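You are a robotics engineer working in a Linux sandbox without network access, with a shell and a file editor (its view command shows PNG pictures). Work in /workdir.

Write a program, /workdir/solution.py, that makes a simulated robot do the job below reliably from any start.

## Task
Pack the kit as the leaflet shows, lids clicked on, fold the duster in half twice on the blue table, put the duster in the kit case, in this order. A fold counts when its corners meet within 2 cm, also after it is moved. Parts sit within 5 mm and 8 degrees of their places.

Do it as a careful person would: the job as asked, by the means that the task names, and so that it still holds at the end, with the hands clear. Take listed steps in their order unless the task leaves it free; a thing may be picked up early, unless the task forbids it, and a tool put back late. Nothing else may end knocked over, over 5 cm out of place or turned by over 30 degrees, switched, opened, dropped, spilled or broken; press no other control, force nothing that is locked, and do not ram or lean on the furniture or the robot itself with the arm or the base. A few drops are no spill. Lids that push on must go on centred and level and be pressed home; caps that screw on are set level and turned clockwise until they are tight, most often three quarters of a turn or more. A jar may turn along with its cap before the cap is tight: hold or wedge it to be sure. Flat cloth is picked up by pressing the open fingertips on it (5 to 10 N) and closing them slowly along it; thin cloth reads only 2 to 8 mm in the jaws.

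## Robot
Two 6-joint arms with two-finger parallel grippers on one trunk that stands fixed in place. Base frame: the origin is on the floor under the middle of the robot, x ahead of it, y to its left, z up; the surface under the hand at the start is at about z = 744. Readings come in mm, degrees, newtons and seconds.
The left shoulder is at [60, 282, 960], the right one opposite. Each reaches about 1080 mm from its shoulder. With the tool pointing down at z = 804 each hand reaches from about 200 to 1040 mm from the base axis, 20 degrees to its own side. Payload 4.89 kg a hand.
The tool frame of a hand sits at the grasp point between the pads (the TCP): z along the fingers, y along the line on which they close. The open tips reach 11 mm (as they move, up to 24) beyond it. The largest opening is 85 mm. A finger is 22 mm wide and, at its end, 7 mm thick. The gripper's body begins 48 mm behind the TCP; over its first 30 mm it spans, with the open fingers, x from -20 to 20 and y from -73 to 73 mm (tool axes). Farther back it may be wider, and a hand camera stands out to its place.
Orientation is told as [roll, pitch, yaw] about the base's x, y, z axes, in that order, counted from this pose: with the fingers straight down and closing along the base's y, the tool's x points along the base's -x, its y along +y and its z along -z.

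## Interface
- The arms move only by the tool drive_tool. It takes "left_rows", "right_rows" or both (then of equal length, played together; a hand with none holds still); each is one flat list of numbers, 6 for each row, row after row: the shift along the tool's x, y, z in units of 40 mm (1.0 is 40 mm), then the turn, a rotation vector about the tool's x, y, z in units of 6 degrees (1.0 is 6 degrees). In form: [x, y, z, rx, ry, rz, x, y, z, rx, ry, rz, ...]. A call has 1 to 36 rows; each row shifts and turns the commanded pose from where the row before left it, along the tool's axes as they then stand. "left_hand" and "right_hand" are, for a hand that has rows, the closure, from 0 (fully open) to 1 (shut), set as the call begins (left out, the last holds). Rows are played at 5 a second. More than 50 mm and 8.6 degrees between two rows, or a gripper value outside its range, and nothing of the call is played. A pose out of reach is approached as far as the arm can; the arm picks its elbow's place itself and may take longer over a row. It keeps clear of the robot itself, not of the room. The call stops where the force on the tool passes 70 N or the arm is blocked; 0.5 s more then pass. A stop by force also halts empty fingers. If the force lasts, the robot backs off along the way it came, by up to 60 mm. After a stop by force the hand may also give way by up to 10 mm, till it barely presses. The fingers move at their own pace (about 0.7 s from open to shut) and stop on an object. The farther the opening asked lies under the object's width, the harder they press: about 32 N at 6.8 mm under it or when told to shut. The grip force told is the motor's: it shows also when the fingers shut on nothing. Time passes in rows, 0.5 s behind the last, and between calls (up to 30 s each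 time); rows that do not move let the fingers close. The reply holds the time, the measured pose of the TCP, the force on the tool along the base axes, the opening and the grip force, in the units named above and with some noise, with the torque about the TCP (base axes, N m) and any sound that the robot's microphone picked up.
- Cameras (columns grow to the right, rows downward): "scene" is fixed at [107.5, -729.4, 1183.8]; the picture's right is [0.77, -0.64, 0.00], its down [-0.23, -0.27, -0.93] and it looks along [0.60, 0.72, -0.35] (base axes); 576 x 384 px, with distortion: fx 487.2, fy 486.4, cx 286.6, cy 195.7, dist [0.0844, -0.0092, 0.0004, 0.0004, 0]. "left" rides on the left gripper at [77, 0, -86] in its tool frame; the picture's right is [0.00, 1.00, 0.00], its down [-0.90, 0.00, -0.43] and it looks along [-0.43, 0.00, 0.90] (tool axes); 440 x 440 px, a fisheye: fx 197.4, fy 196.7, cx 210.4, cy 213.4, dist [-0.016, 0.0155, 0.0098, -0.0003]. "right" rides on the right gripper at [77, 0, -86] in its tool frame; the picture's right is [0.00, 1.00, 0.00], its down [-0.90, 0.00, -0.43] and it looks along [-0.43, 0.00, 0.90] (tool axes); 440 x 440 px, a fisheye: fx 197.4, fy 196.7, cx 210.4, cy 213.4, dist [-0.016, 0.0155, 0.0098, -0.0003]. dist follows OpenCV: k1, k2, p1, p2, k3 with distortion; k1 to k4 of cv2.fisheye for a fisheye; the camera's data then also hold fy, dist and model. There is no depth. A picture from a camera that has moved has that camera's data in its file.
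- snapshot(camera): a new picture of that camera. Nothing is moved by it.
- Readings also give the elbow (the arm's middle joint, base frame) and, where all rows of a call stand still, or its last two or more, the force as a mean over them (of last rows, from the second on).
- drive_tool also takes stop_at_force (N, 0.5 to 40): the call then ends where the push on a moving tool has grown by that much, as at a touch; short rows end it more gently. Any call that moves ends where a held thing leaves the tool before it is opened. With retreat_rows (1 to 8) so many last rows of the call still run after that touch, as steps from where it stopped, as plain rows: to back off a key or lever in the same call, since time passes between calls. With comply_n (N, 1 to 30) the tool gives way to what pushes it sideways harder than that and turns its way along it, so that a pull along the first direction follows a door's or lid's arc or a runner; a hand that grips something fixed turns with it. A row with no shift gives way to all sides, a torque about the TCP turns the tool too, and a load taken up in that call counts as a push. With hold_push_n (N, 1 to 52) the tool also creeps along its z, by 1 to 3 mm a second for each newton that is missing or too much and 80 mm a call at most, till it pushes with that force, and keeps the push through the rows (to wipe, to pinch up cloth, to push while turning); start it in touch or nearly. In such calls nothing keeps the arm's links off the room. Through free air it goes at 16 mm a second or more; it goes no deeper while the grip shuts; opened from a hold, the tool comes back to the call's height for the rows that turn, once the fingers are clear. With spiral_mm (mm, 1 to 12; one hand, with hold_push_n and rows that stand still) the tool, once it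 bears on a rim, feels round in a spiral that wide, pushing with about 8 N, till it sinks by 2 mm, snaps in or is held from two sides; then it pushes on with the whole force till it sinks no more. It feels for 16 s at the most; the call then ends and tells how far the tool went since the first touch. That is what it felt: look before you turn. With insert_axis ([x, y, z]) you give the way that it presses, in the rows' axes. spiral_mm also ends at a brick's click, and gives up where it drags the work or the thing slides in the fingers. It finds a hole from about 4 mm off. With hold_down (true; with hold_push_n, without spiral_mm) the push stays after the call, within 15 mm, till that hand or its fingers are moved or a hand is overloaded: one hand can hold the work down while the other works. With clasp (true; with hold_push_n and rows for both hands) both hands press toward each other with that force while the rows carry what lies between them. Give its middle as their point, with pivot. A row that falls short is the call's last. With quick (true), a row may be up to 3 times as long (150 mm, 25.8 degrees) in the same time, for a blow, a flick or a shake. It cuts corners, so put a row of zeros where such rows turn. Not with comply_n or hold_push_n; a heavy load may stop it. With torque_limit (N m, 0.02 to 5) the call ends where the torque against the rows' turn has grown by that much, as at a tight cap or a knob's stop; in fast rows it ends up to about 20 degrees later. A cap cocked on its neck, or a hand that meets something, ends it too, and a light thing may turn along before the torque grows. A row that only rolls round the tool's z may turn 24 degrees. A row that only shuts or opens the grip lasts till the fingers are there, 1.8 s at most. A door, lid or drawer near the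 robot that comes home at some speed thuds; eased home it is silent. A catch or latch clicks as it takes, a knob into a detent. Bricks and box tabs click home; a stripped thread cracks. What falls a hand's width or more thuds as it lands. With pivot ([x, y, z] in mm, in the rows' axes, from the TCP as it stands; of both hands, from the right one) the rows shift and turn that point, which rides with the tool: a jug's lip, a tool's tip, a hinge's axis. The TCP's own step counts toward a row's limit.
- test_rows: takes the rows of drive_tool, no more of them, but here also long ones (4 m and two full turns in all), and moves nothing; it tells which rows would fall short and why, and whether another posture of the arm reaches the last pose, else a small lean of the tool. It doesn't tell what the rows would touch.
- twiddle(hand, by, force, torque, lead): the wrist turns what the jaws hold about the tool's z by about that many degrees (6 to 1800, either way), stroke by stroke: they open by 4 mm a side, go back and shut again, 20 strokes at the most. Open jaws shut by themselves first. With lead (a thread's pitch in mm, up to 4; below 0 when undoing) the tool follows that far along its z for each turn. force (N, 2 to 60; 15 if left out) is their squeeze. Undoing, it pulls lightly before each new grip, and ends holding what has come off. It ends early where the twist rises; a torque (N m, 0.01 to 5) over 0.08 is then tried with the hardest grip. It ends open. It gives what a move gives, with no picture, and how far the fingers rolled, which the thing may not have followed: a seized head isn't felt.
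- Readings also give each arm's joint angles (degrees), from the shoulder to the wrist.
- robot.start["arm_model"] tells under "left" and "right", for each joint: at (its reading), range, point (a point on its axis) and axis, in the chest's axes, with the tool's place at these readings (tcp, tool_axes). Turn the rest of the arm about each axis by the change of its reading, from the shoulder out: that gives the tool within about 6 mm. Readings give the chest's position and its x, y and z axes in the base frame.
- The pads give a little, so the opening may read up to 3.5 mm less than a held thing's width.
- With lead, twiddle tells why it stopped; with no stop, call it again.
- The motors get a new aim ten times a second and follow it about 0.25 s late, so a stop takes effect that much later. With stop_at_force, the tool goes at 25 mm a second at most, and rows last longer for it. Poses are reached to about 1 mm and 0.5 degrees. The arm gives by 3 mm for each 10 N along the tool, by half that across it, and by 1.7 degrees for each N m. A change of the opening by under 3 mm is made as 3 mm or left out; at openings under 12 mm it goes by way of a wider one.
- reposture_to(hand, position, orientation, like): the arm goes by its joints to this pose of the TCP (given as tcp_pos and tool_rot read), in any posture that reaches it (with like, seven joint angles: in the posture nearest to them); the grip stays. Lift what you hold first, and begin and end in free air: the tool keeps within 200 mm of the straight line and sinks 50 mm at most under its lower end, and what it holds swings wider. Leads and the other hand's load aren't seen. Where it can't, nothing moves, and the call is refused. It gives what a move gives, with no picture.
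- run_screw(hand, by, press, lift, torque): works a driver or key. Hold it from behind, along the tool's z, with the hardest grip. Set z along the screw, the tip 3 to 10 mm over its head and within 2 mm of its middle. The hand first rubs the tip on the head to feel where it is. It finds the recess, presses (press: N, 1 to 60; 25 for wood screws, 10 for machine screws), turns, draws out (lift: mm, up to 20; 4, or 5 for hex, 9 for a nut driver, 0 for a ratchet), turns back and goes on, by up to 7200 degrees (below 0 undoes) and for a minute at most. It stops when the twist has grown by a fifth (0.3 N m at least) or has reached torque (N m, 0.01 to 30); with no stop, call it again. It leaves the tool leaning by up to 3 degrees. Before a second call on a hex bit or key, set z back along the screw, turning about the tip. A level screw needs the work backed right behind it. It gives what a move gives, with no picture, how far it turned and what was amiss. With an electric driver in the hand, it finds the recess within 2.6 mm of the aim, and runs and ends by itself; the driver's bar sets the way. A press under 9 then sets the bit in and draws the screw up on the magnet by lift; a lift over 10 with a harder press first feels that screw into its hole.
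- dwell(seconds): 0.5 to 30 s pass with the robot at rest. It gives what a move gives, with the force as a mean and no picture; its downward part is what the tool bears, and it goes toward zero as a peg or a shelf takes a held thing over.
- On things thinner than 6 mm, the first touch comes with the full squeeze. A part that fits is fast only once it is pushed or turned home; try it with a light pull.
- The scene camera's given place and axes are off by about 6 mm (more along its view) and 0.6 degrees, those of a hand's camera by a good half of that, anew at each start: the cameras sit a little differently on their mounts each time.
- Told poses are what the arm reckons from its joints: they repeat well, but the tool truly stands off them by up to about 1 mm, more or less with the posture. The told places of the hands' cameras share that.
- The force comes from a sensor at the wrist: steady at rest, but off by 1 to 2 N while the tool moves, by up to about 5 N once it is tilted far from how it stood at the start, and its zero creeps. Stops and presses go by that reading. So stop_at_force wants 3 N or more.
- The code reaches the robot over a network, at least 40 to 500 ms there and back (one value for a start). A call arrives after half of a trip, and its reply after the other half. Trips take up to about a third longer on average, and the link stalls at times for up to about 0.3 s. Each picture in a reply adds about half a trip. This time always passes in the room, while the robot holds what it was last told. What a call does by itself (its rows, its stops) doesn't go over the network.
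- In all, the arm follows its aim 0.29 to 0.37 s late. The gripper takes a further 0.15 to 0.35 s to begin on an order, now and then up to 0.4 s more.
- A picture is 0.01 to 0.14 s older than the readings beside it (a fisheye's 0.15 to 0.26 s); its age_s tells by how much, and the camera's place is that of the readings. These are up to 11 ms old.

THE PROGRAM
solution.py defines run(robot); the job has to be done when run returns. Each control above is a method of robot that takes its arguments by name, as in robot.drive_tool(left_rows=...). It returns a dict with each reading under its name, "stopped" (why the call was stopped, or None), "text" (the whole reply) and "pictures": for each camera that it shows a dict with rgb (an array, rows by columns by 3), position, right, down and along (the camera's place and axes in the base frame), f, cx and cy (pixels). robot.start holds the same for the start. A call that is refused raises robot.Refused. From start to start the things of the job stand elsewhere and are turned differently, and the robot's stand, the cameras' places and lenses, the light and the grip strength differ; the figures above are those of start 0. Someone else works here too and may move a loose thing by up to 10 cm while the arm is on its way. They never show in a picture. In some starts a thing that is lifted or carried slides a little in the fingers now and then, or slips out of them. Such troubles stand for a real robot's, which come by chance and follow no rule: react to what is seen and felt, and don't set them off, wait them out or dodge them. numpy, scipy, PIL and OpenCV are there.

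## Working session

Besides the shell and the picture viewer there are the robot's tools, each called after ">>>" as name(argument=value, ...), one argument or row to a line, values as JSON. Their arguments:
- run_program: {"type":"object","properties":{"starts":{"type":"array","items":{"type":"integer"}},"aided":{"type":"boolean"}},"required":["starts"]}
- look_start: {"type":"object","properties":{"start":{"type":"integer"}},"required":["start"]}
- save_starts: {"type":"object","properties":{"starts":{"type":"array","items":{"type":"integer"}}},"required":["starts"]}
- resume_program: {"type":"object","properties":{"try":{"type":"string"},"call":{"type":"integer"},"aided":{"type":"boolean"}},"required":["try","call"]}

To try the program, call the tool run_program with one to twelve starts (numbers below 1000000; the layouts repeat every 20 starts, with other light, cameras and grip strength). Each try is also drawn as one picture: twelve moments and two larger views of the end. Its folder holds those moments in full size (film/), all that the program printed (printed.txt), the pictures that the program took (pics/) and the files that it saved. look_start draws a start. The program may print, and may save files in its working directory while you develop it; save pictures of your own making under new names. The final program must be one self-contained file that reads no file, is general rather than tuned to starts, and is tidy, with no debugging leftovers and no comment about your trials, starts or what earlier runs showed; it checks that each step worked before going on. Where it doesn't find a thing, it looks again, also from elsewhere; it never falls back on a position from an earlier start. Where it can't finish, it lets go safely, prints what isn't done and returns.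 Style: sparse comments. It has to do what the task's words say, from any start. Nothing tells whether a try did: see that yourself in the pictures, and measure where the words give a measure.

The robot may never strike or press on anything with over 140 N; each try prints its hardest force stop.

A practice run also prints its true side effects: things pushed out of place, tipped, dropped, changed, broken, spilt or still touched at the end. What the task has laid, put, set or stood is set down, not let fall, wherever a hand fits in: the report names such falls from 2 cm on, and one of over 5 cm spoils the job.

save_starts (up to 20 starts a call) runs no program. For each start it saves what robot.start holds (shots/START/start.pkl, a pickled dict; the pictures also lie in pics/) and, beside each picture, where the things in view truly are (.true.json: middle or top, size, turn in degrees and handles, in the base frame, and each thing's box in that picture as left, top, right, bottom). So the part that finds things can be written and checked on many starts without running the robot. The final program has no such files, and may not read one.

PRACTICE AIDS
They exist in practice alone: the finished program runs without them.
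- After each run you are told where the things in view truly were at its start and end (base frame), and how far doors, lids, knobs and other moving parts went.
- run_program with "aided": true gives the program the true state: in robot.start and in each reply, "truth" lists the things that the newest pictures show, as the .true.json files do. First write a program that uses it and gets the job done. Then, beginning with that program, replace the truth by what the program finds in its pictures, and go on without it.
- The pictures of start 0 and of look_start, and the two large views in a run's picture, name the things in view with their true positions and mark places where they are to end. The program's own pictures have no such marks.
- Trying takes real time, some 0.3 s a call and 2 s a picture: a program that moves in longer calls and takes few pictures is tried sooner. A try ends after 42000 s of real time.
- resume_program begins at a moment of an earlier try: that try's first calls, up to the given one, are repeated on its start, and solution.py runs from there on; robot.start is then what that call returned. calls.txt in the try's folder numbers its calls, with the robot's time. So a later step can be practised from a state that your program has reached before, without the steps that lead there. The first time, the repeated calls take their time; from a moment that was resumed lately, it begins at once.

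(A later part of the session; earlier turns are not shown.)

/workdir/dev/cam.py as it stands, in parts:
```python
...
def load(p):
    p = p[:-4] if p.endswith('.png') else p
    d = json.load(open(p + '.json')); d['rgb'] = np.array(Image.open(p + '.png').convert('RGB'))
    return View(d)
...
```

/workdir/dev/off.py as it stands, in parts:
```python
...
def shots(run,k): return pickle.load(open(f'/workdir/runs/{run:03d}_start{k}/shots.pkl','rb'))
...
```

```bash
cd /workdir && cat dev/src/2_vision.py; cat dev/cs.py dev/tops.py dev/peek.py dev/ed.py dev/build.py dev/off.py
```

```text
def pixels(image, uv, blend=cv2.INTER_LINEAR):
    flat = np.resize(uv.astype(np.float32), (uv.size // 2048 + 1, 1024, 2))
    out = cv2.remap(image, flat, None, blend)
    return out.reshape(-1, *image.shape[2:])[:uv.size // 2].reshape(uv.shape[:-1] + image.shape[2:])


class Camera:
    """What is learnt about a hand's camera: the error of its mount and the table's tint in it."""

    def __init__(self):
        self.error = np.zeros(6)
        self.tint = None

    def learn_tint(self, views):
        chroma = np.vstack([v.chroma[20:230:3, 60:360:3].reshape(-1, 2) for v in views])
        blue = chroma[(chroma[:, 0] < -0.1) & (chroma[:, 1] < 0.12)]
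        if len(blue) < 300:
            raise Trouble("the blue table is not in view")
        self.tint = np.median(blue, 0)
        for v in views:
            v.colours = None


class View:
    """A fisheye picture, with the pose of the tool and the boxes on it that block the sight."""

    def __init__(self, picture, camera, tool, boxes):
        self.rgb = np.asarray(picture["rgb"], np.float32)
        self.grey = self.rgb.mean(2)
        self.blue = 120 * (self.rgb[..., 2] - self.rgb[..., 0]) / (self.grey + 6)
        self.camera, self.tool, self.boxes = camera, tool, boxes
        u, _, vt = np.linalg.svd(np.array([picture[k] for k in ("right", "down", "along")], float).T)
        self.told = vec(picture["position"]), u @ vt
        self.focal, self.centre = vec(picture["f"], picture["fy"]), vec(picture["cx"], picture["cy"])
        self.lens = vec(vec(picture["dist"])[::-1], 1)
        self.log = np.log(cv2.GaussianBlur(self.rgb, (0, 0), 0.7) + 6)
        r, g, b = self.log.transpose(2, 0, 1)
        self.chroma, self.light = np.dstack([r - b, g - (r + b) / 2]), g
        self.colours = None

    @property
    def eye(self):
        return self.told[0] + self.told[1] @ self.camera.error[:3]

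    def project(self, points):
        q = (points - self.eye) @ self.told[1] @ spin(self.camera.error[3:])
        off = norm(q[..., :2]) + 1e-9
        angle = np.minimum(np.arctan2(off, q[..., 2]), 1.5)
        return q[..., :2] * (angle * np.polyval(self.lens, angle ** 2) / off)[..., None] * self.focal + self.centre

    def sees(self, points):
        seen = norm(self.project(points) - self.centre) < 207
        eye = (self.eye - self.tool[0]) @ self.tool[1]
        ray = (points - self.eye) @ self.tool[1] + 1e-9
        for low, high in self.boxes:
            a, b = (low - eye) / ray, (high - eye) / ray
            seen &= np.minimum(a, b).max(-1) > np.minimum(np.maximum(a, b).min(-1), 1)
        return seen

    def colour(self, name, points):
        """How much the points look like the named colour, from 0 to 1."""
        if self.colours is None:
            warm, green = (self.chroma - self.camera.tint).transpose(2, 0, 1)
            table = ramp(abs(warm), 0.2, 0.09) * ramp(abs(green), 0.14, 0.07)
            light = self.light - np.median(self.light[table >= min(0.9, table.max())])
            grey = ramp(warm, 0.09, 0.2) * ramp(warm, 0.7, 0.5) * ramp(green, 0.2, 0.12)
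            brown = ramp(warm, 0.38, 0.58) * ramp(green, 0.27, 0.18)
            white = grey * ramp(light, -0.35, 0.15)
            teal = ramp(green, 0.07, 0.16) * ramp(warm, 0.4, 0.2)
            self.colours = {
                "table": table * ramp(light, -1.2, -0.8), "grey": grey, "white": white,
                "black": grey * ramp(light, 0.55, -0.2), "brown": brown * ramp(light, 1.2, -0.2),
                "wood": brown * ramp(light, -1.2, -0.05), "bottle": np.maximum(teal, 0.6 * white),
                "yellow": ramp(warm, 0.45, 0.85) * ramp(green, 0.08, 0.22)}
        return pixels(self.colours[name].astype(np.float32), self.project(points))

    def edges(self, points, tangents, kind, reach):
        """The strongest edge across an outline at each point: its pixel, normal and weight."""
        uv = self.project(points)
        along = unit(self.project(points + tangents / 2) - uv)
        normal = left_of(along)
        steps = np.arange(-reach - 1.25, reach + 1.3, 0.25)
        line = uv[:, None] + normal[:, None] * steps[:, None]
        image = {"hole": self.grey, "pad": self.grey, "case": self.blue, "part": self.rgb}[kind]
        profile = sum(pixels(image, line + k * along[:, None], cv2.INTER_CUBIC) for k in (-1, 0, 1))
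        slope = ndimage.gaussian_filter1d(profile, 2.4, axis=1, order=1, mode="nearest") * 4 / 3
        slope = norm(slope) / 1.7 if kind == "part" else slope
        best = slope[:, 5:-5].argmax(1) + 5
        a, b, c = (slope[np.arange(len(uv)), best + k] for k in (-1, 0, 1))
        shift = steps[best] + np.clip((a - c) / np.minimum(a - 2 * b + c, -1e-9), -1, 1) / 8
        return uv + normal * shift[:, None], normal, ramp(b, 1, 6) * (b >= np.maximum(a, c))


Outline = namedtuple("Outline", "view points tangents kind")


def silhouette(cloud, eye, count):
    """The shadow that an eye's rays cast of a cloud on the plane z = 0: its points and normals."""
    flat = eye[:2] + (cloud[:, :2] - eye[:2]) * eye[2] / (eye[2] - cloud[:, 2:])
    hull = flat[cv2.convexHull(flat.astype(np.float32), returnPoints=False).ravel()]
    centre, rays = (hull.min(0) + hull.max(0)) / 2, toward(np.arange(count) * 360 / count)
    normal = left_of(unit(hull - np.roll(hull, -1, 0)))
    nearness = rays @ normal.T / (((hull - centre) * normal).sum(1) + 1e-9)
    return at_height(centre + rays / nearness.max(1)[:, None], 0), at_height(normal[nearness.argmax(1)], 0)


def trace(view, shape, foot, yaw, size, tilt=0):
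    points, normals = silhouette(shape.cloud(size, yaw, tilt), view.eye - foot, 48)
    return Outline(view, foot + points, np.cross(UP, normals), shape.kind)


def fit(model, guess, spread, reaches=(4, 2.5, 1.5)):
    """Moves model(x), a list of outlines, onto the pictures' edges. Gives x and the share that fits."""
    guess, spread = vec(guess), vec(spread)
    x = guess.copy()
    for reach in reaches:
        outlines = model(x)
        seen = vec(*[o.view.sees(o.points) | (o.kind == "pad") for o in outlines])
        found = [o.view.edges(o.points, o.tangents, o.kind, reach) for o in outlines]
        edge, normal, weight = (np.concatenate(column) for column in zip(*found))

        def gaps(at):
            return ((np.vstack([o.view.project(o.points) for o in model(at)]) - edge) * normal).sum(1)

        start = gaps(x)
        slopes = np.stack([(gaps(x + d) - start) * 100 for d in np.eye(len(x)) / 100], 1)
        step, prior = 0 * x, 0.3 / spread ** 2
        for tolerance in reach / vec(1.5, 2, 3, 4, 5, 5):
            w = seen * weight / (1 + ((start + slopes @ step) / tolerance) ** 2) ** 2
            step = np.linalg.solve(slopes.T * w @ slopes + np.diag(prior), prior * (guess - x) - slopes.T * w @ start)
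        x = x + step
    return x, (seen * weight * (abs(gaps(x)) < 0.8)).sum() / max(seen.sum(), 0.3 * len(seen))


def fit_solid(view, shape, foot, yaw, size, tilt):
    """Place and yaw of a solid, and the share of its outline that fits."""
    x, share = fit(lambda x: [trace(view, shape, vec(x[:2], foot[2]), x[2], x[3] / 100, tilt)],
                   vec(foot[:2], yaw, size * 100), (10, 10, 10, 0.5))
    return x[:3], share


def pad_outline(view):
    """The silhouette of the open fingers' pads."""
    points, tangents = [], []
    for side in (-1, 1):
        corners = np.array([[9.55, 49.1, 8.3], [9.55, 42.1, 8.3], [-9.55, 42.1, 8.3], [-9.55, 42.1, -24]]) * (1, side, 1)
        for a, b in zip(corners, corners[1:]):
            points += [a + (b - a) * t for t in np.linspace(0.25, 0.75, 12)]
            tangents += [unit(b - a) * side] * 12
    tcp, axes = view.tool
    return Outline(view, tcp + np.array(points) @ axes.T, np.array(tangents) @ axes.T, "pad")


def find_pads(views):
    """Shifts the camera on its mount until the fingers are where its pictures have them."""
    view, points, tangents, _ = pad_outline(views[0])
    grey = np.mean([v.grey for v in views], 0)
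    normal = left_of(unit(view.project(points + tangents) - view.project(points)))
    shifts = grid((-10, -12, -15), (10, 12, 15), 1.25).reshape(-1, 3)
    uv = view.project(points - (shifts @ view.told[1].T)[:, None])
    contrast = np.clip(pixels(grey, uv + 1.5 * normal) - pixels(grey, uv - 1.5 * normal), -25, 25)
    view.camera.error[:3] += shifts[contrast.mean(1).argmax()]


def mosaic(views, colour, points):
    """A colour's strength at the points in each view, NaN where the view does not see them."""
    return np.array([np.where(v.sees(points), v.colour(colour, points), np.nan) for v in views])


def mean_seen(values, axis=0, unseen=0.0):
    count = np.isfinite(values).sum(axis)
    return np.where(count > 0, np.nansum(values, axis) / np.maximum(count, 1), unseen)


def search_case(views, middle, z, sizes):
    """The grey rectangle with table all round it: place, yaw (but for quarter turns) and size."""
    step = 5
    points = at_height(grid(middle - 750, middle + 750, step), z)
    image = mean_seen(mosaic(views, "grey", points) - mosaic(views, "table", points)).astype(np.float32)
    best = (-np.inf,)
    for yaw in range(0, 180, 3):
        places = (points[..., :2] - middle) @ spin(0, 0, yaw)[:2, :2].T
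        turned = pixels(image, (places[..., ::-1] + 750) / step)
        for size in sizes:
            boxes = [2 * np.round(CASE.half[::-1] * size / step - 0.5).astype(int) + 1 + k for k in (-6, 0, 6)]
            inner, edge, outer = (cv2.boxFilter(turned, -1, tuple(map(int, b)), normalize=False) for b in boxes)
            score = (2 * edge - inner - outer) / (boxes[2].prod() - boxes[0].prod())
            best = max(best, (score.max(), *(middle + places.reshape(-1, 2)[score.argmax()]), yaw, size))
    if best[0] < 0.4:
        raise Trouble("the case is not in view")
    return vec(best[1:])


Spot = namedtuple("Spot", "xy yaw tilt floor")  # floor: height over the table of what it rests on


def likeness(views, colour, cloud, feet, on_table):
    """How well a solid at each of the feet explains the views: its colour inside, another one around it."""
    scores, weights = [], []
    for v in views:
        eye = v.eye - feet.mean(0)
        points, normals = silhouette(cloud, eye, 24)
        rim, ring = (feet[:, None] + points + k * normals * (1.5 + norm(eye) / 130) for k in (-1, 1))
        inside = mosaic([v], colour, np.hstack([rim, feet[:, None] + (points[::2] + points.mean(0)) / 2]))[0]
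        if on_table:
            around = 0.7 * mosaic([v], colour, ring)[0] + 0.3 * (1 - v.colour("table", ring))
            scores.append(mean_seen(inside, 1) - mean_seen(around, 1))
        else:
            step = abs(pixels(v.log, v.project(rim)) - pixels(v.log, v.project(ring))).max(-1)
            scores.append(np.sqrt(mean_seen(inside, 1)) * mean_seen(np.where(v.sees(ring), np.tanh(4 * step), np.nan), 1))
        weights.append((np.isfinite(inside).mean(1) > 0.8) / norm(eye) ** 4)
    return (np.array(scores) * weights).sum(0) / (np.sum(weights, 0) + 1e-20)


def best_match(views, part, places, z, size, tilt=0, floor=0.0):
    """The part's likeliest spot among the places, and how likely it is."""
    views = sorted(views, key=lambda v: norm(v.eye[:2] - places[0]))[:4]
    yaws = range(0, 360, 15) if tilt else [0] if part.shape.round else range(0, 180, 10)
    scores = np.array([likeness(views, part.colour, part.shape.cloud(size, yaw, tilt), at_height(places, z + floor),
                                floor == 0) for yaw in yaws])
    turn, place = np.unravel_index(scores.argmax(), scores.shape)
    return Spot(places[place], yaws[turn], tilt, floor), scores.max()


def matches(views, part, places, z, size, tilt=0, floor=0.0):
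    """The best match in each patch of places that have the part's colour, the best one first."""
    height = part.shape.cloud(size, 0, tilt)[:, 2].max()
    column = at_height(places, z + floor)[:, None] + UP * height * vec(0.1, 0.4, 0.7)[:, None]
    likely = places[mean_seen(mosaic(views, part.colour, column)).mean(1) > 0.25]
    patch = np.unique(likely // 80, axis=0, return_inverse=True)[1].ravel()
    found = [best_match(views, part, likely[patch == n], z, size, tilt, floor) for n in set(patch)]
    return sorted(found, key=lambda f: -f[1])


def search_parts(views, parts, places, z, size):
    """Finds the upright parts among the places, no two at the same one."""
    sites, best = [], {}
    for row, part in enumerate(parts):
        for spot, score in matches(views, part, places, z, size):
            site = next((i for i, s in enumerate(sites) if norm(s - spot.xy) < 30), len(sites))
            if site == len(sites):
                sites.append(spot.xy)
            best.setdefault((row, site), (spot, score))
    gain = np.zeros((len(parts), len(sites)))
    for key, (_, score) in best.items():
        gain[key] = score * (score > 0.35)
    return {parts[r].name: best[r, s] for r, s in zip(*linear_sum_assignment(-gain ** 2)) if gain[r, s]}
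"""cs.py RUN [starts]: compact cloth story"""
import sys,glob,re
run=int(sys.argv[1]); ks=sys.argv[2:] or sorted((d.split('start')[-1] for d in glob.glob(f'/workdir/runs/{run:03d}_start*')),key=int)
nums=lambda l:[[round(float(x)) for x in g.replace(',',' ').split()] for g in re.findall(r'\[([^\[\]]*?)\]',l)]
for k in ks:
    out=[]; fol=False
    for l in open(f'/workdir/runs/{run:03d}_start{k}/log.txt'):
        w=l.split()
        if not w: continue
        d=sorted(int(x) for x in re.findall(r'\d\d:(\d+)',l)); gap=d and (d[-1] if d[-1]<100 else d[1])
        if w[0]=='SHEET': out.append('|%s'%w[1]+(' <%s>'%gap if fol else ' %d'%(int(w[3])/860)))
        elif w[0]=='PLAN': out.append(w[1][:2]); fol=w[1] in('fold','stow')
        elif w[0]=='WIDTH' and fol: out.append('w'+re.search(r'\[(.*?)\]',l)[1].replace(' ',''))
        elif w[0]=='FLAT': out.append('F('+' '.join(a+str(max(n)) for a,n in zip('rmzo',nums(l)))+')')
        elif w[0]=='HANG': out.append('s%d'%float(w[2]) if w[1]=='span' else w[1][0]+'%s'%gap)
        elif w[0]=='TROUBLE': out.append('!!'+' '.join(w[2:])[:50]+'!!')
    print(k,*out)
"""tops.py RUN [starts] [-s scale] : one row of top views per start"""
import sys,glob,cv2,numpy as np
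from sv import save
a=sys.argv[1:]; sc=0.42; cols=10; last=None
for o in ('-s','-c','-l'):
    if o in a:
        i=a.index(o); v=float(a[i+1]); del a[i:i+2]
        if o=='-s': sc=v
        elif o=='-c': cols=int(v)
        else: last=int(v)
run=int(a[0]); ks=a[1:] or sorted((d.split('start')[-1] for d in glob.glob(f'/workdir/runs/{run:03d}_start*')),key=int)
ims=[]
for k in ks:
    fs=sorted(glob.glob(f'/workdir/runs/{run:03d}_start{k}/top*.png'))
    for f in fs[-(last or 0):]:
        im=cv2.resize(cv2.imread(f)[...,::-1],None,fx=sc,fy=sc,interpolation=cv2.INTER_AREA); cv2.putText(im,k+'/'+f[-6:-4],(2,12),0,.45,(255,255,255)); ims.append(im)
    while fs and len(ims)%cols and not last: ims.append(0*im)
save(ims,cols)
"""peek.py RUN [tags] : pictures with these tags"""
import sys,glob,pickle,cv2
from sv import save
SH=pickle.load(open(glob.glob('/workdir/runs/%03d_*/shots.pkl'%int(sys.argv[1]))[0],'rb')); tags=sys.argv[2:] or ['peek']; ims=[]
for t in tags:
  for s in SH:
    if s['tag']==t:
        im=s['pic']['rgb']; im=(cv2.resize(im[40:330,60:380],None,fx=1.2,fy=1.2) if t=='peek' else cv2.resize(im[20:419],(384,348))).copy(); cv2.putText(im,s.get('label',''),(2,14),0,.5,(255,0,0)); ims.append(im)
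save(ims,5)
import glob
def sub(n,*pairs):
    f=glob.glob('/workdir/dev/src/%s*.py'%n)[0]; t=open(f).read()
    for a,b in pairs:
        assert a in t,(f,a); t=t.replace(a,b)
    open(f,'w').write(t)
def cut(n,a,b,new):
    f=glob.glob('/workdir/dev/src/%s*.py'%n)[0]; t=open(f).read(); i=t.index(a); j=t.index(b,i) if b else len(t)
    open(f,'w').write(t[:i]+new+t[j:])
"""build.py [final] [out]: joins src/*.py; lines ending in #D and files named *dbg* are dropped in the final build"""
import glob, sys, re
final = 'final' in sys.argv
out = []
for f in sorted(glob.glob('/workdir/dev/src/*.py')):
    if final and 'dbg' in f: continue
    if 'exp' in sys.argv and '9_run' in f: f = '/workdir/dev/exp.py'
    t = ''.join(l for l in open(f) if not (final and l.rstrip().endswith('#D')))
    out.append(t.strip('\n'))
text = '\n\n\n'.join(out) + '\n'
compile(text, 'solution.py', 'exec')
open('/workdir/solution.py', 'w').write(text)
print(len(text.split('\n')), 'lines')
"""offline access to runs/X/shots.pkl"""
import sys, glob, pickle, os, time; sys.path[:0]=['/workdir','/workdir/dev']
import solution as S_
from solution import *
from sv import save, zoom
S_.dbg=lambda *a: None
def loud(): S_.dbg=lambda *a: print('  ',*a)
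def shots(run,k): return pickle.load(open(f'/workdir/runs/{run:03d}_start{k}/shots.pkl','rb'))
def starts(run): return sorted(int(d.split('start')[-1]) for d in glob.glob(f'/workdir/runs/{run:03d}_start*'))
def room_at(SH,i):
    st=next((s['room'] for s in SH[i::-1] if 'room' in s),None) or next(s['room'] for s in SH if 'room' in s)
    rig=Rig.__new__(Rig); rig.cameras={h:Camera() for h in HANDS}; room=Room.__new__(Room); room.rig=rig; room.packer='right'
    for h in HANDS: rig.cameras[h].error=st['errors'][h].copy(); rig.cameras[h].tint=st['tints'][h]
    room.__dict__.update(st); return room
def view_of(room,s,**k):
    room.rig.now=s['now']; return room.rig.view(s['hand'],s['pic'],**k)
```

```bash
cd /workdir && python3 dev/cs.py 46; grep -h -E "^(FLAT)" runs/046_start*/log.txt
```

```text
72 |0 22 dr |1 45 sp s101 |2 50 sp s-183 |3 87 sp s259 |4 98 sp s-257 |5 98 sp s258 |6 99 F(r3 m8 z4 o6) fo w2.3,2.3 h9 |7 <7> fo w3.2,2.3 h82 |8 <41> dr |9 31 sp s105 |10 41 sp s-252 |11 41 dr |12 36 sp s-115 |13 66 sp s235 |14 85 sp s-231 |15 82 sp s233
73 |0 23 dr |1 49 sp s179 |2 53 sp s-198 |3 91 sp s258 |4 99 F(r12 m5 z3 o6) |5 99 F(r3 m4 z3 o5) fo w2.9,2.4 h7 |6 <2> fo w3.2,6.7 h23 |7 <6> |8 <7> st w4.0 c9 u7 l8 |9 <8> |10 <7>
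74 |0 20 dr |1 39 sp s158 |2 67 sp s141 |3 75 sp s-218 |4 76 sp s261 |5 93 sp s259 |6 100 F(r5 m18 z14 o18) sp s259 |7 99 sp s258 |8 100 F(r6 m17 z13 o17) sp s259 |9 100 F(r4 m18 z13 o19) sp s257 |10 100 F(r5 m17 z13 o18) sp s259 |11 98 sp s262 |12 100 F(r4 m17 z12 o17) sp s260 |13 100 F(r4 m18 z13 o18) sp s259 |14 100 F(r5 m16 z12 o17) sp s261 |15 99 sp s261
75 !!jar the black jar is not where it was!! !!jar the black jar does not go in!! !!jar stopped in row 9 (right hand): the held thing !! !!stopped in row 13 (right hand): the held thing lef!! !!stopped in row 22 (right hand): the held thing lef!! !!stopped in row 6 (right hand): the held thing left!! |0 25 dr |1 56 sp s150 |2 68 sp s-183 |3 74 sp s262 |4 93 sp s261 |5 99 F(r5 m6 z2 o4) fo w2.3,2.3 h6 |6 <7> fo w4.2,6.1 h19 |7 <16> |8 <18> st w4.2 c19 u18 l18 |9 <16> |10 <15>
76 !!lid stopped in row 18 (right hand): the held thing!! !!stopped in row 6 (right hand): the held thing left!! |0 29 dr |1 44 sp s118 |2 50 sp s252 |3 59 dr |4 44 sp s183 |5 64 sp s-246 |6 85 sp s254 |7 93 sp s263 |8 99 F(r3 m10 z10 o14) fo w2.3,2.3 h26 |9 <23> fo w4.3,2.0 h23 |10 <29> dr |11 34 sp s240 |12 90 sp s229 |13 82 F(r9 m4 z2 o29) |14 82 sp s242 |15 84 sp s-216
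77 !!lid the black lid is not where it was!! |0 24 dr |1 57 sp s195 |2 86 sp s-246 |3 96 sp s253 |4 93 sp s254 |5 93 sp s-259 |6 99 F(r4 m5 z11 o4) fo w2.8,2.4 h10 |7 <8> fo w4.8,2.4 h18 |8 <25> dr !!stopped in row 16 (left hand): the held thing left!! |9 26 sp s-136 |10 34 sp s125 |11 52 dr |12 38 sp s183 |13 73 sp s-253 |14 98 F(r3 m6 z4 o4) fo w2.8,2.4 h6 |15 <5> fo w3.6,6.0 h34
78 !!jar the brown jar is not where it was!! |0 26 dr |1 46 sp s220 |2 74 sp s-228 |3 94 F(r5 m11 z15 o18) sp s253 |4 99 F(r3 m5 z16 o9) fo w2.4,2.8 h16 |5 <19> fo w5.6,3.6 h20 |6 <24> |7 <27> st w4.0 c14 u13 l10 |8 <19> |9 <19>
79 |0 25 dr |1 32 sp s253 |2 47 sp !!stopped in row 3 (left hand): the held thing left !! |3 19 dr |4 31 sp s119 |5 35 sp s-170 |6 55 dr |7 37 sp s156 |8 66 sp s265 |9 95 sp s257 |10 97 sp s259 |11 100 F(r4 m5 z15 o7) fo w2.2,2.2 h23 |12 <19> fo w3.3,3.3 h53 |13 <20> |14 <21> st w4.1 c19 u19 l23 |15 <19>
80 !!jar the black jar is not where it was!! !!the bottle is not home!! !!the bottle had fallen over!! |0 27 dr |1 60 sp s183 |2 78 sp s256 |3 99 F(r3 m9 z2 o6) fo w2.7,2.4 h13 |4 <9> fo w5.3,6.0 h17 |5 <9> |6 <9> st w4.1 c11 u9 l9 |7 <5> |8 <5>
84 !!jar stopped in row 7 (right hand): the held thing !! !!lid stopped in row 22 (left hand): the held thing !! !!lid stopped in row 17 (right hand): the held thing!! !!stopped in row 22 (right hand): the held thing lef!! |0 24 dr |1 55 sp s106 |2 50 sp s250 |3 99 sp s-264 |4 100 F(r2 m5 z8 o5) fo w2.4,2.9 h16 |5 <3> fo w3.2,2.9 h23 |6 <27> |7 <27> |8 <27> st w4.0 c27 u6 l32 |9 <22> |10 <22>
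85 |0 32 dr |1 50 sp s242 |2 82 sp s230 |3 98 F(r3 m13 z8 o31) sp s259 |4 95 sp s253 |5 93 sp s245 |6 96 sp s-253 |7 100 F(r4 m5 z4 o3) fo w3.0,2.3 h19 |8 <4> fo w4.2,5.7 h14 |9 <12> |10 <13> st w4.2 c16 u16 l15 |11 <11> |12 <11>
101 |0 20 dr |1 33 sp s146 |2 43 sp s110 |3 71 sp s128 |4 75 sp s244 |5 99 F(r7 m11 z13 o19) |6 99 F(r3 m11 z10 o19) sp s257 |7 100 F(r4 m13 z9 o18) sp s262 |8 100 F(r3 m13 z8 o18) sp s258 |9 100 F(r4 m13 z8 o18) sp s262 |10 100 F(r3 m12 z8 o17) sp s257 |11 100 F(r4 m13 z8 o18) sp s260 |12 100 F(r2 m12 z8 o18) sp s257 |13 99 sp s257 |14 100 F(r3 m12 z8 o17) sp s256 |15 100 F(r5 m12 z8 o18) sp s261
FLAT [7. 0. 2. 1.] [ 7. 11.  5.  3.] z [13.  8.  1.  1.] off [10. 19.  2.  1.]
FLAT [3. 3. 2. 2.] [ 4. 11.  4.  4.] z [10.  8.  1.  1.] off [ 5. 19.  2.  1.]
FLAT [2. 0. 4. 3.] [13.  3.  4.  3.] z [8. 1. 1. 9.] off [18.  2.  1.  4.]
FLAT [3. 0. 2. 3.] [ 4.  2.  3. 13.] z [1. 1. 6. 8.] off [ 2.  2.  3. 18.]
FLAT [2. 0. 4. 4.] [13.  4.  4.  3.] z [8. 1. 1. 7.] off [18.  4.  2.  1.]
FLAT [3. 0. 3. 3.] [ 4.  1.  3. 12.] z [1. 1. 6. 8.] off [ 2.  2.  2. 17.]
FLAT [2. 0. 4. 4.] [13.  3.  4.  3.] z [8. 1. 1. 6.] off [18.  4.  2.  1.]
FLAT [2. 0. 2. 2.] [ 4.  3.  4. 12.] z [1. 1. 5. 8.] off [ 2.  1.  3. 18.]
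FLAT [3. 0. 3. 3.] [ 4.  3.  3. 12.] z [1. 1. 6. 8.] off [ 1.  2.  3. 17.]
FLAT [3. 0. 3. 5.] [12.  4.  4.  3.] z [8. 1. 1. 6.] off [18.  0.  3.  1.]
FLAT [2. 3. 1. 2.] [8. 5. 5. 4.] z [2. 2. 2. 4.] off [6. 3. 3. 2.]
FLAT [ 2.  0. 12.  2.] [3. 5. 2. 3.] z [1. 2. 3. 1.] off [2. 6. 2. 2.]
FLAT [1. 3. 2. 2.] [3. 4. 1. 2.] z [1. 2. 3. 1.] off [2. 5. 1. 2.]
FLAT [2. 1. 3. 5.] [ 5.  1.  4. 18.] z [ 2.  5.  2. 14.] off [ 2.  3.  1. 18.]
FLAT [3. 1. 2. 6.] [ 3.  3.  5. 17.] z [ 2.  4.  2. 13.] off [ 1.  5.  4. 17.]
FLAT [4. 2. 2. 3.] [18.  4.  3.  5.] z [13.  2.  3.  2.] off [19.  3.  2.  2.]
FLAT [3. 3. 2. 5.] [ 4.  2.  4. 17.] z [ 2.  5.  2. 13.] off [ 2.  2.  4. 18.]
FLAT [2. 1. 3. 4.] [ 4.  3.  4. 17.] z [ 2.  4.  2. 12.] off [ 2.  3.  2. 17.]
FLAT [4. 2. 2. 3.] [18.  4.  3.  5.] z [13.  2.  3.  2.] off [18.  1.  0.  1.]
FLAT [2. 2. 2. 5.] [ 3.  1.  3. 16.] z [ 3.  5.  2. 12.] off [ 2.  1.  2. 17.]
FLAT [2. 4. 5. 2.] [6. 4. 5. 4.] z [1. 2. 1. 1.] off [2. 4. 4. 1.]
FLAT [3. 0. 3. 3.] [ 2.  1.  5. 10.] z [ 6.  1.  1. 10.] off [ 1.  2.  2. 14.]
FLAT [3. 2. 9. 5.] [4. 2. 3. 2.] z [2. 1. 1. 1.] off [ 1. 29. 29. 29.]
FLAT [3. 3. 4. 2.] [3. 5. 3. 2.] z [ 1.  2. 11.  3.] off [1. 1. 4. 1.]
FLAT [2. 3. 2. 3.] [5. 6. 6. 2.] z [4. 1. 1. 4.] off [3. 4. 3. 2.]
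FLAT [3. 3. 2. 5.] [ 4.  3.  3. 11.] z [ 2. 11.  2. 15.] off [ 1.  2.  2. 18.]
FLAT [2. 3. 0. 3.] [5. 3. 4. 5.] z [ 2.  4.  2. 16.] off [1. 3. 1. 9.]
FLAT [3. 4. 2. 2.] [5. 5. 2. 3.] z [15.  2.  8.  2.] off [7. 2. 3. 3.]
FLAT [2. 3. 3. 3.] [9. 4. 3. 4.] z [0. 2. 1. 0.] off [6. 3. 3. 3.]
FLAT [2. 2. 2. 0.] [2. 5. 5. 4.] z [1. 1. 8. 2.] off [1. 3. 5. 3.]
FLAT [2. 3. 2. 3.] [ 4. 13.  5.  3.] z [2. 2. 2. 8.] off [ 1. 31.  5.  2.]
FLAT [1. 4. 1. 2.] [5. 3. 5. 4.] z [2. 4. 2. 2.] off [2. 1. 3. 1.]
```

```bash
cd /workdir && ls runs/046_start101 runs/046_start101/film | head -70; grep -n -E "^(SHEET|PLAN|HANG|TROUBLE|WIDTH|side)" runs/046_start101/log.txt | sed -n 1,70p | cut -c1-250
```

```text
runs/046_start101:
calls.txt
film
film.png
log.txt
pics
printed.txt
shots.pkl
solution.py
top00.png
top01.png
top02.png
top03.png
top04.png
top05.png
top06.png
top07.png
top08.png
top09.png
top10.png
top11.png
top12.png
top13.png
top14.png
top15.png

runs/046_start101/film:
00_0s.png
01_55s.png
02_88s.png
03_147s.png
04_214s.png
05_300s.png
06_480s.png
07_665s.png
08_871s.png
09_1023s.png
10_1205s.png
11_1355s.png
222:SHEET 0 True 17411 [[217, 384, 4], [278, 309, 1], [251, 281, 38], [343, 426, 1]] 10:96 20:114 21:53 30:133 31:133 32:175 0.28
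224:PLAN draw [498.98 435.01 742.17 -10.26   0.     0.  ] 
232:WIDTH [2.8]
246:SHEET 1 True 28536 [[172, 152, 1], [171, 8, 1], [202, -81, 5], [192, 1, 15]] 10:144 20:234 21:93 30:153 31:25 32:82 0.33
248:side 0.59 [472.52  -2.25 491.99 165.2 ] True
249:PLAN spread [ 462.49  150.49  742.17 -101.26   -1.71   -8.61] [437.49  24.87 742.17  78.74   1.71   8.61] 89.47
258:WIDTH [2.3, 3.2]
264:HANG span 146.78 tip 359.62 [[189, 53, 211], [274, -98, 254], [247, -135, 358], [245, -21, 312]] 10:178 20:245 21:113 30:137 31:100 32:122
279:SHEET 2 True 37806 [[224, 69, 3], [250, -120, 15], [397, -139, 4], [331, -24, 20]] 10:191 20:270 21:147 30:143 31:125 32:132 0.44
281:side 0.76 [597.47 155.74 462.81 181.12] True
282:PLAN spread [475.85 148.6  742.17  -9.04  11.52  -1.83] [574.16 132.96 742.17 170.96 -11.52   1.83] 31.73
291:WIDTH [3.2, 1.6]
297:HANG span 110.15 tip 359.66 [[240, 35, 360], [224, 44, 105], [272, -136, 48], [228, -73, 231]] 10:255 20:357 21:194 30:168 31:171 32:198
312:SHEET 3 True 61919 [[387, 41, 16], [123, 43, 14], [63, -126, 1], [249, -84, 3]] 10:263 20:364 21:180 30:185 31:179 32:190 0.72
314:side 1.64 [ 293.63  -48.37  443.82 -121.89] True
315:PLAN spread [439.72 -84.54 742.17 -25.44 -13.12   6.24] [325.07 -30.01 742.17 -25.44  13.12  -6.24] 48.74
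323:WIDTH [2.1, 2.8]
329:HANG span 128.04 tip 359.91 [[231, 49, 89], [237, -134, 235], [250, -114, 350], [221, 16, 283]] 10:234 20:308 21:117 30:196 31:158 32:149
344:SHEET 4 True 65241 [[133, 100, 14], [250, -145, 14], [457, -99, 1], [337, 21, 2]] 10:271 20:380 21:213 30:218 31:187 32:169 0.76
346:side 1.39 [683.86 -38.17 681.64 126.76] False
347:side 1.08 [472.08 -81.12 683.86 -38.17] True
348:PLAN spread [661.19  -9.27 742.17  13.97  -3.    -0.75] [482.21 -53.79 742.17  13.97   3.     0.75] 28.42
357:WIDTH [2.3, 2.3]
363:HANG span 244.06 tip 360.63 [[224, -180, 124], [242, -162, 361], [243, 115, 349], [243, 107, 111]] 10:238 20:371 21:276 30:287 31:366 32:238
378:SHEET 5 True 85623 [[129, -183, 13], [402, -162, 8], [412, 113, 1], [118, 110, 1]] 10:274 20:409 21:275 30:293 31:392 32:293 0.97
390:SHEET 6 True 85832 [[126, -185, 10], [402, -162, 8], [412, 113, 1], [118, 110, 1]] 10:277 20:413 21:275 30:295 31:392 32:293 0.98
395:side 3.01 [649.67 170.94 362.27 184.53] True
396:PLAN spread [376.76 153.92 742.17  -2.52   0.    -0.  ] [632.6  142.68 742.17 177.48  -0.     0.  ] 66.8
404:WIDTH [2.8, 2.8]
409:HANG span 257.2 tip 360.23 [[228, 112, 111], [230, -156, 119], [247, -178, 347], [245, 118, 347]] 10:268 20:374 21:229 30:236 31:356 32:296
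424:SHEET 7 True 86485 [[118, 119, 9], [127, -158, 8], [408, -177, 1], [412, 118, 1]] 10:277 20:413 21:281 30:294 31:397 32:294 0.99
429:side 2.91 [650.08 175.01 358.8  196.68] True
430:PLAN spread [371.86 167.07 742.17  -4.12   0.    -0.  ] [632.64 148.29 742.17 175.88  -0.     0.  ] 74.73
439:WIDTH [2.3, 2.3]
444:HANG span 262.62 tip 360.03 [[252, 116, 353], [238, 105, 121], [253, -174, 109], [247, -178, 346]] 10:232 20:379 21:279 30:294 31:361 32:237
459:SHEET 8 True 86549 [[411, 116, 6], [130, 106, 8], [116, -179, 1], [410, -177, 1]] 10:281 20:416 21:284 30:293 31:398 32:293 0.99
464:side 3.04 [ 344.48 -100.53  632.92 -113.13] True
465:PLAN spread [619.05 -84.96 742.17  -3.04   0.     0.  ] [361.57 -71.3  742.17  -3.04   0.    -0.  ] 56.91
473:WIDTH [2.8, 2.3]
478:HANG span 258.67 tip 360.73 [[237, 113, 107], [244, -165, 119], [247, -177, 347], [246, 118, 346]] 10:277 20:376 21:228 30:239 31:362 32:295
493:SHEET 9 True 86275 [[116, 115, 7], [127, -162, 8], [412, -175, 1], [412, 117, 1]] 10:277 20:414 21:284 30:295 31:398 32:292 1.0
498:side 3.07 [649.56 173.63 359.   192.48] True
499:PLAN spread [372.67 160.61 742.17  -3.25   0.    -0.  ] [632.41 145.87 742.17 176.75  -0.     0.  ] 72.02
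507:WIDTH [2.3, 2.8]
512:HANG span 262.19 tip 359.63 [[253, 117, 353], [242, 107, 120], [262, -168, 110], [246, -177, 346]] 10:233 20:374 21:275 30:295 31:363 32:236
527:SHEET 10 True 86230 [[412, 117, 6], [130, 112, 8], [113, -172, 1], [406, -178, 1]] 10:281 20:415 21:284 30:294 31:399 32:292 1.0
532:side 3.18 [ 341.06  -94.3   627.94 -113.9 ] True
533:PLAN spread [ 614.93  -83.5   742.17 -184.2    -0.      0.  ] [358.94 -64.72 742.17  -4.2    0.    -0.  ] 54.47
542:WIDTH [2.3, 2.3]
547:HANG span 257.29 tip 360.23 [[237, 114, 106], [250, -162, 119], [245, -175, 346], [246, 118, 346]] 10:276 20:375 21:227 30:240 31:360 32:293
562:SHEET 11 True 86326 [[111, 111, 6], [127, -167, 8], [411, -175, 1], [407, 117, 1]] 10:278 20:413 21:284 30:295 31:398 32:292 1.0
567:side 3.11 [644.72 173.96 354.56 188.02] True
568:PLAN spread [368.75 156.11 742.17  -2.32   0.    -0.  ] [627.77 145.61 742.17 177.68  -0.     0.  ] 70.05
576:WIDTH [2.8, 2.8]
581:HANG span 260.59 tip 359.73 [[252, 118, 352], [246, 105, 120], [262, -168, 108], [247, -178, 346]] 10:232 20:375 21:273 30:296 31:362 32:238
596:SHEET 12 True 86533 [[405, 120, 5], [127, 107, 8], [114, -176, 1], [409, -175, 1]] 10:279 20:414 21:283 30:295 31:399 32:294 0.99
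601:side 2.95 [ 340.07  -96.19  628.06 -113.64] True
602:PLAN spread [ 614.52  -83.43  742.17 -183.32   -0.      0.  ] [356.92 -68.49 742.17  -3.32   0.    -0.  ] 56.85
611:WIDTH [2.3, 2.3]
616:HANG span 257.31 tip 359.93 [[240, 117, 107], [253, -159, 119], [244, -175, 346], [245, 121, 346]] 10:276 20:376 21:227 30:239 31:360 32:295
631:SHEET 13 True 85618 [[116, 114, 6], [129, -164, 8], [412, -174, 1], [410, 117, 1]] 10:278 20:412 21:283 30:293 31:397 32:291 0.99
633:side 3.0 [647.11 174.62 359.61 189.71] True
634:PLAN spread [373.72 157.61 742.17  -2.68   0.    -0.  ] [629.9  145.64 742.17 177.32  -0.     0.  ] 67.81
642:WIDTH [2.3, 2.3]
647:HANG span 257.14 tip 360.43 [[252, 114, 352], [234, 104, 120], [260, -173, 108], [246, -178, 347]] 10:232 20:376 21:278 30:292 31:362 32:239
662:SHEET 14 True 86325 [[411, 116, 6], [130, 107, 8], [116, -177, 1], [409, -177, 1]] 10:281 20:415 21:283 30:293 31:398 32:292 0.98
667:side 2.95 [ 343.7   -98.44  630.2  -114.06] True
668:PLAN spread [615.94 -83.48 742.17  -3.03   0.     0.  ] [360.89 -69.98 742.17  -3.03   0.    -0.  ] 54.6
676:WIDTH [2.8, 2.3]
681:HANG span 256.91 tip 359.63 [[236, 117, 108], [244, -160, 118], [246, -174, 346], [244, 121, 346]] 10:277 20:376 21:228 30:238 31:361 32:295
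```

```bash
cd /workdir && sed -n 424,462p runs/046_start101/log.txt | cut -c1-260; python3 - <<'E'
import pickle
SH=pickle.load(open('runs/046_start101/shots.pkl','rb'))
prev=None
for i,s in enumerate(SH):
    t=s['T'].get('cleaner bottle'); c=s['T'].get('kit case')
    if t:
        k=([round(x) for x in t['centre']],round(t['tilt']),[round(x) for x in c['centre']] if c else None, c and round(c['yaw']))
        if k!=prev: print(i,s['tag'],s['now']['time'],k)
        prev=k
print(SH[-1]['T'].keys())
print(SH[-1]['T']['duster'])
E
```

```text
SHEET 7 True 86485 [[118, 119, 9], [127, -158, 8], [408, -177, 1], [412, 118, 1]] 10:277 20:413 21:281 30:294 31:397 32:294 0.99
SHAPE 0 [296.09 294.28 295.15 292.2 ] [0.99 1.01 1.01 0.99] [12.93  3.42  4.06  2.51] [296.21 299.71] None
    763.5 l [379.5, 518.1, 987.4] [0.1, 0.0, 0.0] F[0.0, 0.8, 0.0] w85.1 r [297.8, 78.4, 1007.1] [0.2, 0.0, 95.7] F[0.3, 0.3, 0.4] w84.9
  #53 right
FLAT [2. 0. 4. 3.] [13.  3.  4.  3.] z [8. 1. 1. 9.] off [18.  2.  1.  4.]
side 2.91 [650.08 175.01 358.8  196.68] True
PLAN spread [371.86 167.07 742.17  -4.12   0.    -0.  ] [632.64 148.29 742.17 175.88  -0.     0.  ] 74.73
    769.6 left_hand=0.51 right_han=0.51 l [371.1, 167.7, 826.1] [0.1, -0.3, -4.3] F[-0.4, 0.8, -0.3] w42.1 r [632.5, 147.9, 826.7] [0.0, -0.2, 176.1] F[0.6, -0.1, -0.1] w42.1
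    771.1 l [372.0, 167.2, 780.0] [-0.1, 0.2, -4.0] F[-0.5, 0.6, -0.6] w42.1 r [633.2, 147.8, 780.6] [0.2, 0.5, 175.4] F[0.5, 0.0, -0.2] w42.1
    773.4 stop_at_f=3.00 l [371.9, 167.1, 766.5] [-0.1, 0.2, -4.0] F[-0.8, 0.5, 0.9] w42.3 stopped in row 8 (left hand): the force on the tool changed by as much as was asked; the commanded pose now li
    775.7 stop_at_f=3.00 r [633.0, 147.8, 766.8] [0.2, 0.5, 175.4] F[0.6, 0.1, 1.3] w42.1 stopped in row 8 (right hand): the force on the tool changed by as much as was asked; the commanded pose now l
    777.3 hold_push=6.71 l [372.0, 167.0, 766.2] [-0.1, 0.2, -4.0] F[-0.4, 0.9, 2.5] w42.3 r [633.2, 148.0, 766.5] [0.1, 0.5, 175.4] F[-0.2, -0.5, 5.7] w42.3
    778.8 hold_push=6.71 l [371.9, 167.0, 766.4] [0.0, 0.2, -4.0] F[0.3, 0.6, 2.2] w42.1 r [633.3, 148.2, 766.4] [0.1, 0.5, 175.5] F[-0.9, -0.9, 7.8] w42.3
    782.0 hold_push=6.71 left_hand=1.00 right_han=1.00 l [372.2, 167.0, 768.6] [-0.2, 0.4, -4.0] F[-0.1, 0.0, 1.1] w2.3 r [633.2, 148.4, 768.3] [0.3, 0.4, 175.5] F[0.8, 0.1, 4.7] w2.3
    783.4 l [372.0, 167.2, 781.7] [-0.2, 0.4, -4.0] F[-0.3, 0.2, -0.8] w2.3 r [632.9, 148.1, 778.8] [0.4, 0.3, 175.5] F[0.3, -0.1, -0.7] w2.3
WIDTH [2.3, 2.3]
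    788.1 l [478.0, 170.2, 1096.9] [-0.2, 0.6, -92.8] F[-0.1, 0.6, -0.7] w2.3 r [463.4, -91.8, 1095.7] [0.2, -0.1, 86.6] F[1.4, 0.1, -0.5] w2.3
    789.1 l [478.3, 171.5, 1126.4] [0.0, 0.1, -93.2] F[-0.6, 0.5, -0.5] w2.3 r [464.5, -91.4, 1126.7] [0.0, 0.4, 86.8] F[0.7, 0.2, -0.3] w2.3
    792.7 quick=1.00 l [478.7, 171.4, 1126.8] [0.1, 0.0, -93.3] F[-0.7, 0.5, -0.2] w2.3 r [464.9, -90.9, 1126.8] [0.0, 0.4, 86.8] F[0.7, 0.4, -0.1] w2.3
  #54 right
HANG span 262.62 tip 360.03 [[252, 116, 353], [238, 105, 121], [253, -174, 109], [247, -178, 346]] 10:232 20:379 21:279 30:294 31:361 32:237
    796.9 l [204.1, 186.5, 1116.3] [0.1, 0.0, -93.3] F[0.0, 0.1, -0.5] w2.3 r [189.1, -75.4, 1117.4] [0.1, -0.1, 86.8] F[1.3, -0.2, 0.1] w2.3
    804.7 l [598.4, 164.6, 785.3] [0.1, 0.0, -93.3] F[-0.9, 0.4, -0.2] w2.3 r [584.8, -98.7, 785.8] [0.1, -0.1, 86.8] F[0.5, 0.0, -0.2] w2.3
    806.1 l [598.5, 164.7, 782.1] [-0.4, -0.2, -92.7] F[-0.4, 0.3, -0.3] w2.3 r [584.2, -97.7, 781.3] [0.1, -0.1, 86.8] F[0.9, 0.0, 0.5] w2.3
    808.4 stop_at_f=3.00 l [599.0, 164.4, 768.6] [-0.3, -0.2, -92.7] F[-0.2, 0.3, 0.9] w2.3 stopped in row 8 (left hand): the force on the tool changed by as much as was asked; the commanded pose now li
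    810.7 stop_at_f=3.00 r [584.6, -97.3, 768.8] [0.0, -0.1, 86.8] F[0.3, -0.2, 1.7] w2.3 stopped in row 8 (right hand): the force on the tool changed by as much as was asked; the commanded pose now l
    812.2 hold_push=4.35 l [599.1, 164.3, 768.2] [-0.3, -0.2, -92.7] F[-1.5, 0.7, 4.1] w2.3 r [584.5, -97.2, 768.4] [0.0, -0.1, 86.8] F[0.1, -0.1, 4.0] w2.3
    814.0 hold_push=4.35 left_hand=0.84 right_han=0.84 l [599.3, 164.2, 768.3] [-0.2, -0.2, -92.7] F[-1.2, 0.5, 4.6] w14.0 r [584.4, -97.3, 768.4] [-0.1, -0.1, 86.8] F[1.1, 0.1, 4.8] w14.5
    815.8 hold_push=4.35 left_hand=0.67 right_han=0.67 l [599.5, 164.2, 767.6] [-0.1, -0.2, -92.7] F[-1.9, 0.6, 3.8] w28.1 r [584.7, -97.3, 767.6] [-0.1, -0.1, 86.8] F[0.2, -0.3, 4.4] w28.3
    817.7 hold_push=4.35 left_hand=0.51 right_han=0.51 l [599.5, 164.2, 766.3] [0.0, -0.1, -92.7] F[-1.2, 0.9, 5.0] w42.1 r [584.5, -97.4, 766.5] [-0.1, -0.1, 86.8] F[0.6, 0.0, 4.9] w42.3
    819.5 hold_push=4.35 l [622.5, 163.0, 766.2] [-0.1, -0.2, -92.7] F[-2.1, 1.1, 5.6] w42.3 r [607.6, -98.8, 766.3] [0.0, -0.1, 86.9] F[-1.2, 0.5, 3.5] w42.3
    821.0 l [623.0, 163.5, 794.4] [-0.1, -0.2, -92.7] F[0.3, 0.8, -0.5] w42.1 r [608.2, -98.9, 794.9] [-0.1, -0.2, 86.8] F[1.0, 0.5, -0.1] w42.3
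    822.4 l [623.2, 163.8, 916.7] [-0.2, -0.2, -92.7] F[-0.5, 0.4, -0.5] w42.1 r [608.5, -99.4, 916.7] [0.1, -0.1, 86.8] F[0.9, 0.6, 0.1] w42.3
    825.8 left_hand=0.00 right_han=0.00 l [380.1, 533.9, 988.0] [-0.1, 0.3, -0.1] F[-0.1, 0.6, -0.2] w84.9 r [465.8, 95.4, 1006.9] [-0.2, -0.2, 95.7] F[1.5, -0.3, 0.4] w85.1
  #55 right
SHEET 8 True 86549 [[411, 116, 6], [130, 106, 8], [116, -179, 1], [410, -177, 1]] 10:281 20:416 21:284 30:293 31:398 32:293 0.99
SHAPE 0 [294.83 294.64 294.55 294.03] [1.01 1.01 0.99 0.99] [ 3.87  2.1   3.27 12.72] [298.09 298.48] None
    828.1 l [380.4, 518.6, 986.7] [0.1, -0.1, 0.3] F[-1.0, 0.7, 0.1] w84.9 r [297.1, 78.4, 1006.6] [-0.2, -0.2, 95.7] F[1.0, -0.2, 0.5] w85.1
  #56 right
0  0.0 ([279, 344, 792], 0, [505, -304, 755], -7)
30 pick 261.3 ([380, 132, 792], 0, [505, -304, 755], -7)
32 put 275.0 ([410, -187, 884], 0, [505, -304, 755], -7)
33 pick 295.1 ([409, -187, 803], 0, [505, -304, 755], -7)
38 sheet 357.9 ([410, -188, 803], 0, [505, -304, 755], -7)
57 hang 859.1 ([410, -161, 785], 90, [505, -304, 755], -7)
58 sheet 892.0 ([414, -164, 785], 90, [505, -304, 755], -7)
dict_keys(['kit case', 'cleaner bottle', 'suede brush', 'brown cream jar', 'black cream jar', 'bottle cap', 'brown jar lid', 'black jar lid', 'duster', 'blue table_top', 'kit case_top', 'kit leaflet'])
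{'name': 'duster', 'centre': [471.0, 41.0, 993.0], 'corners': [[472.0, 189.0, 952.0], [464.0, -110.0, 1103.0], [479.0, -103.0, 850.0], [492.0, 187.0, 1094.0]], 'top_z': 1117.0, 'own_corners': [[492.0, 187.0, 1094.0], [477.0, 175.0, 862.0], [479.0, -103.0, 850.0], [471.0, -109.0, 1090.0]], 'lies_open': 0.08}
```

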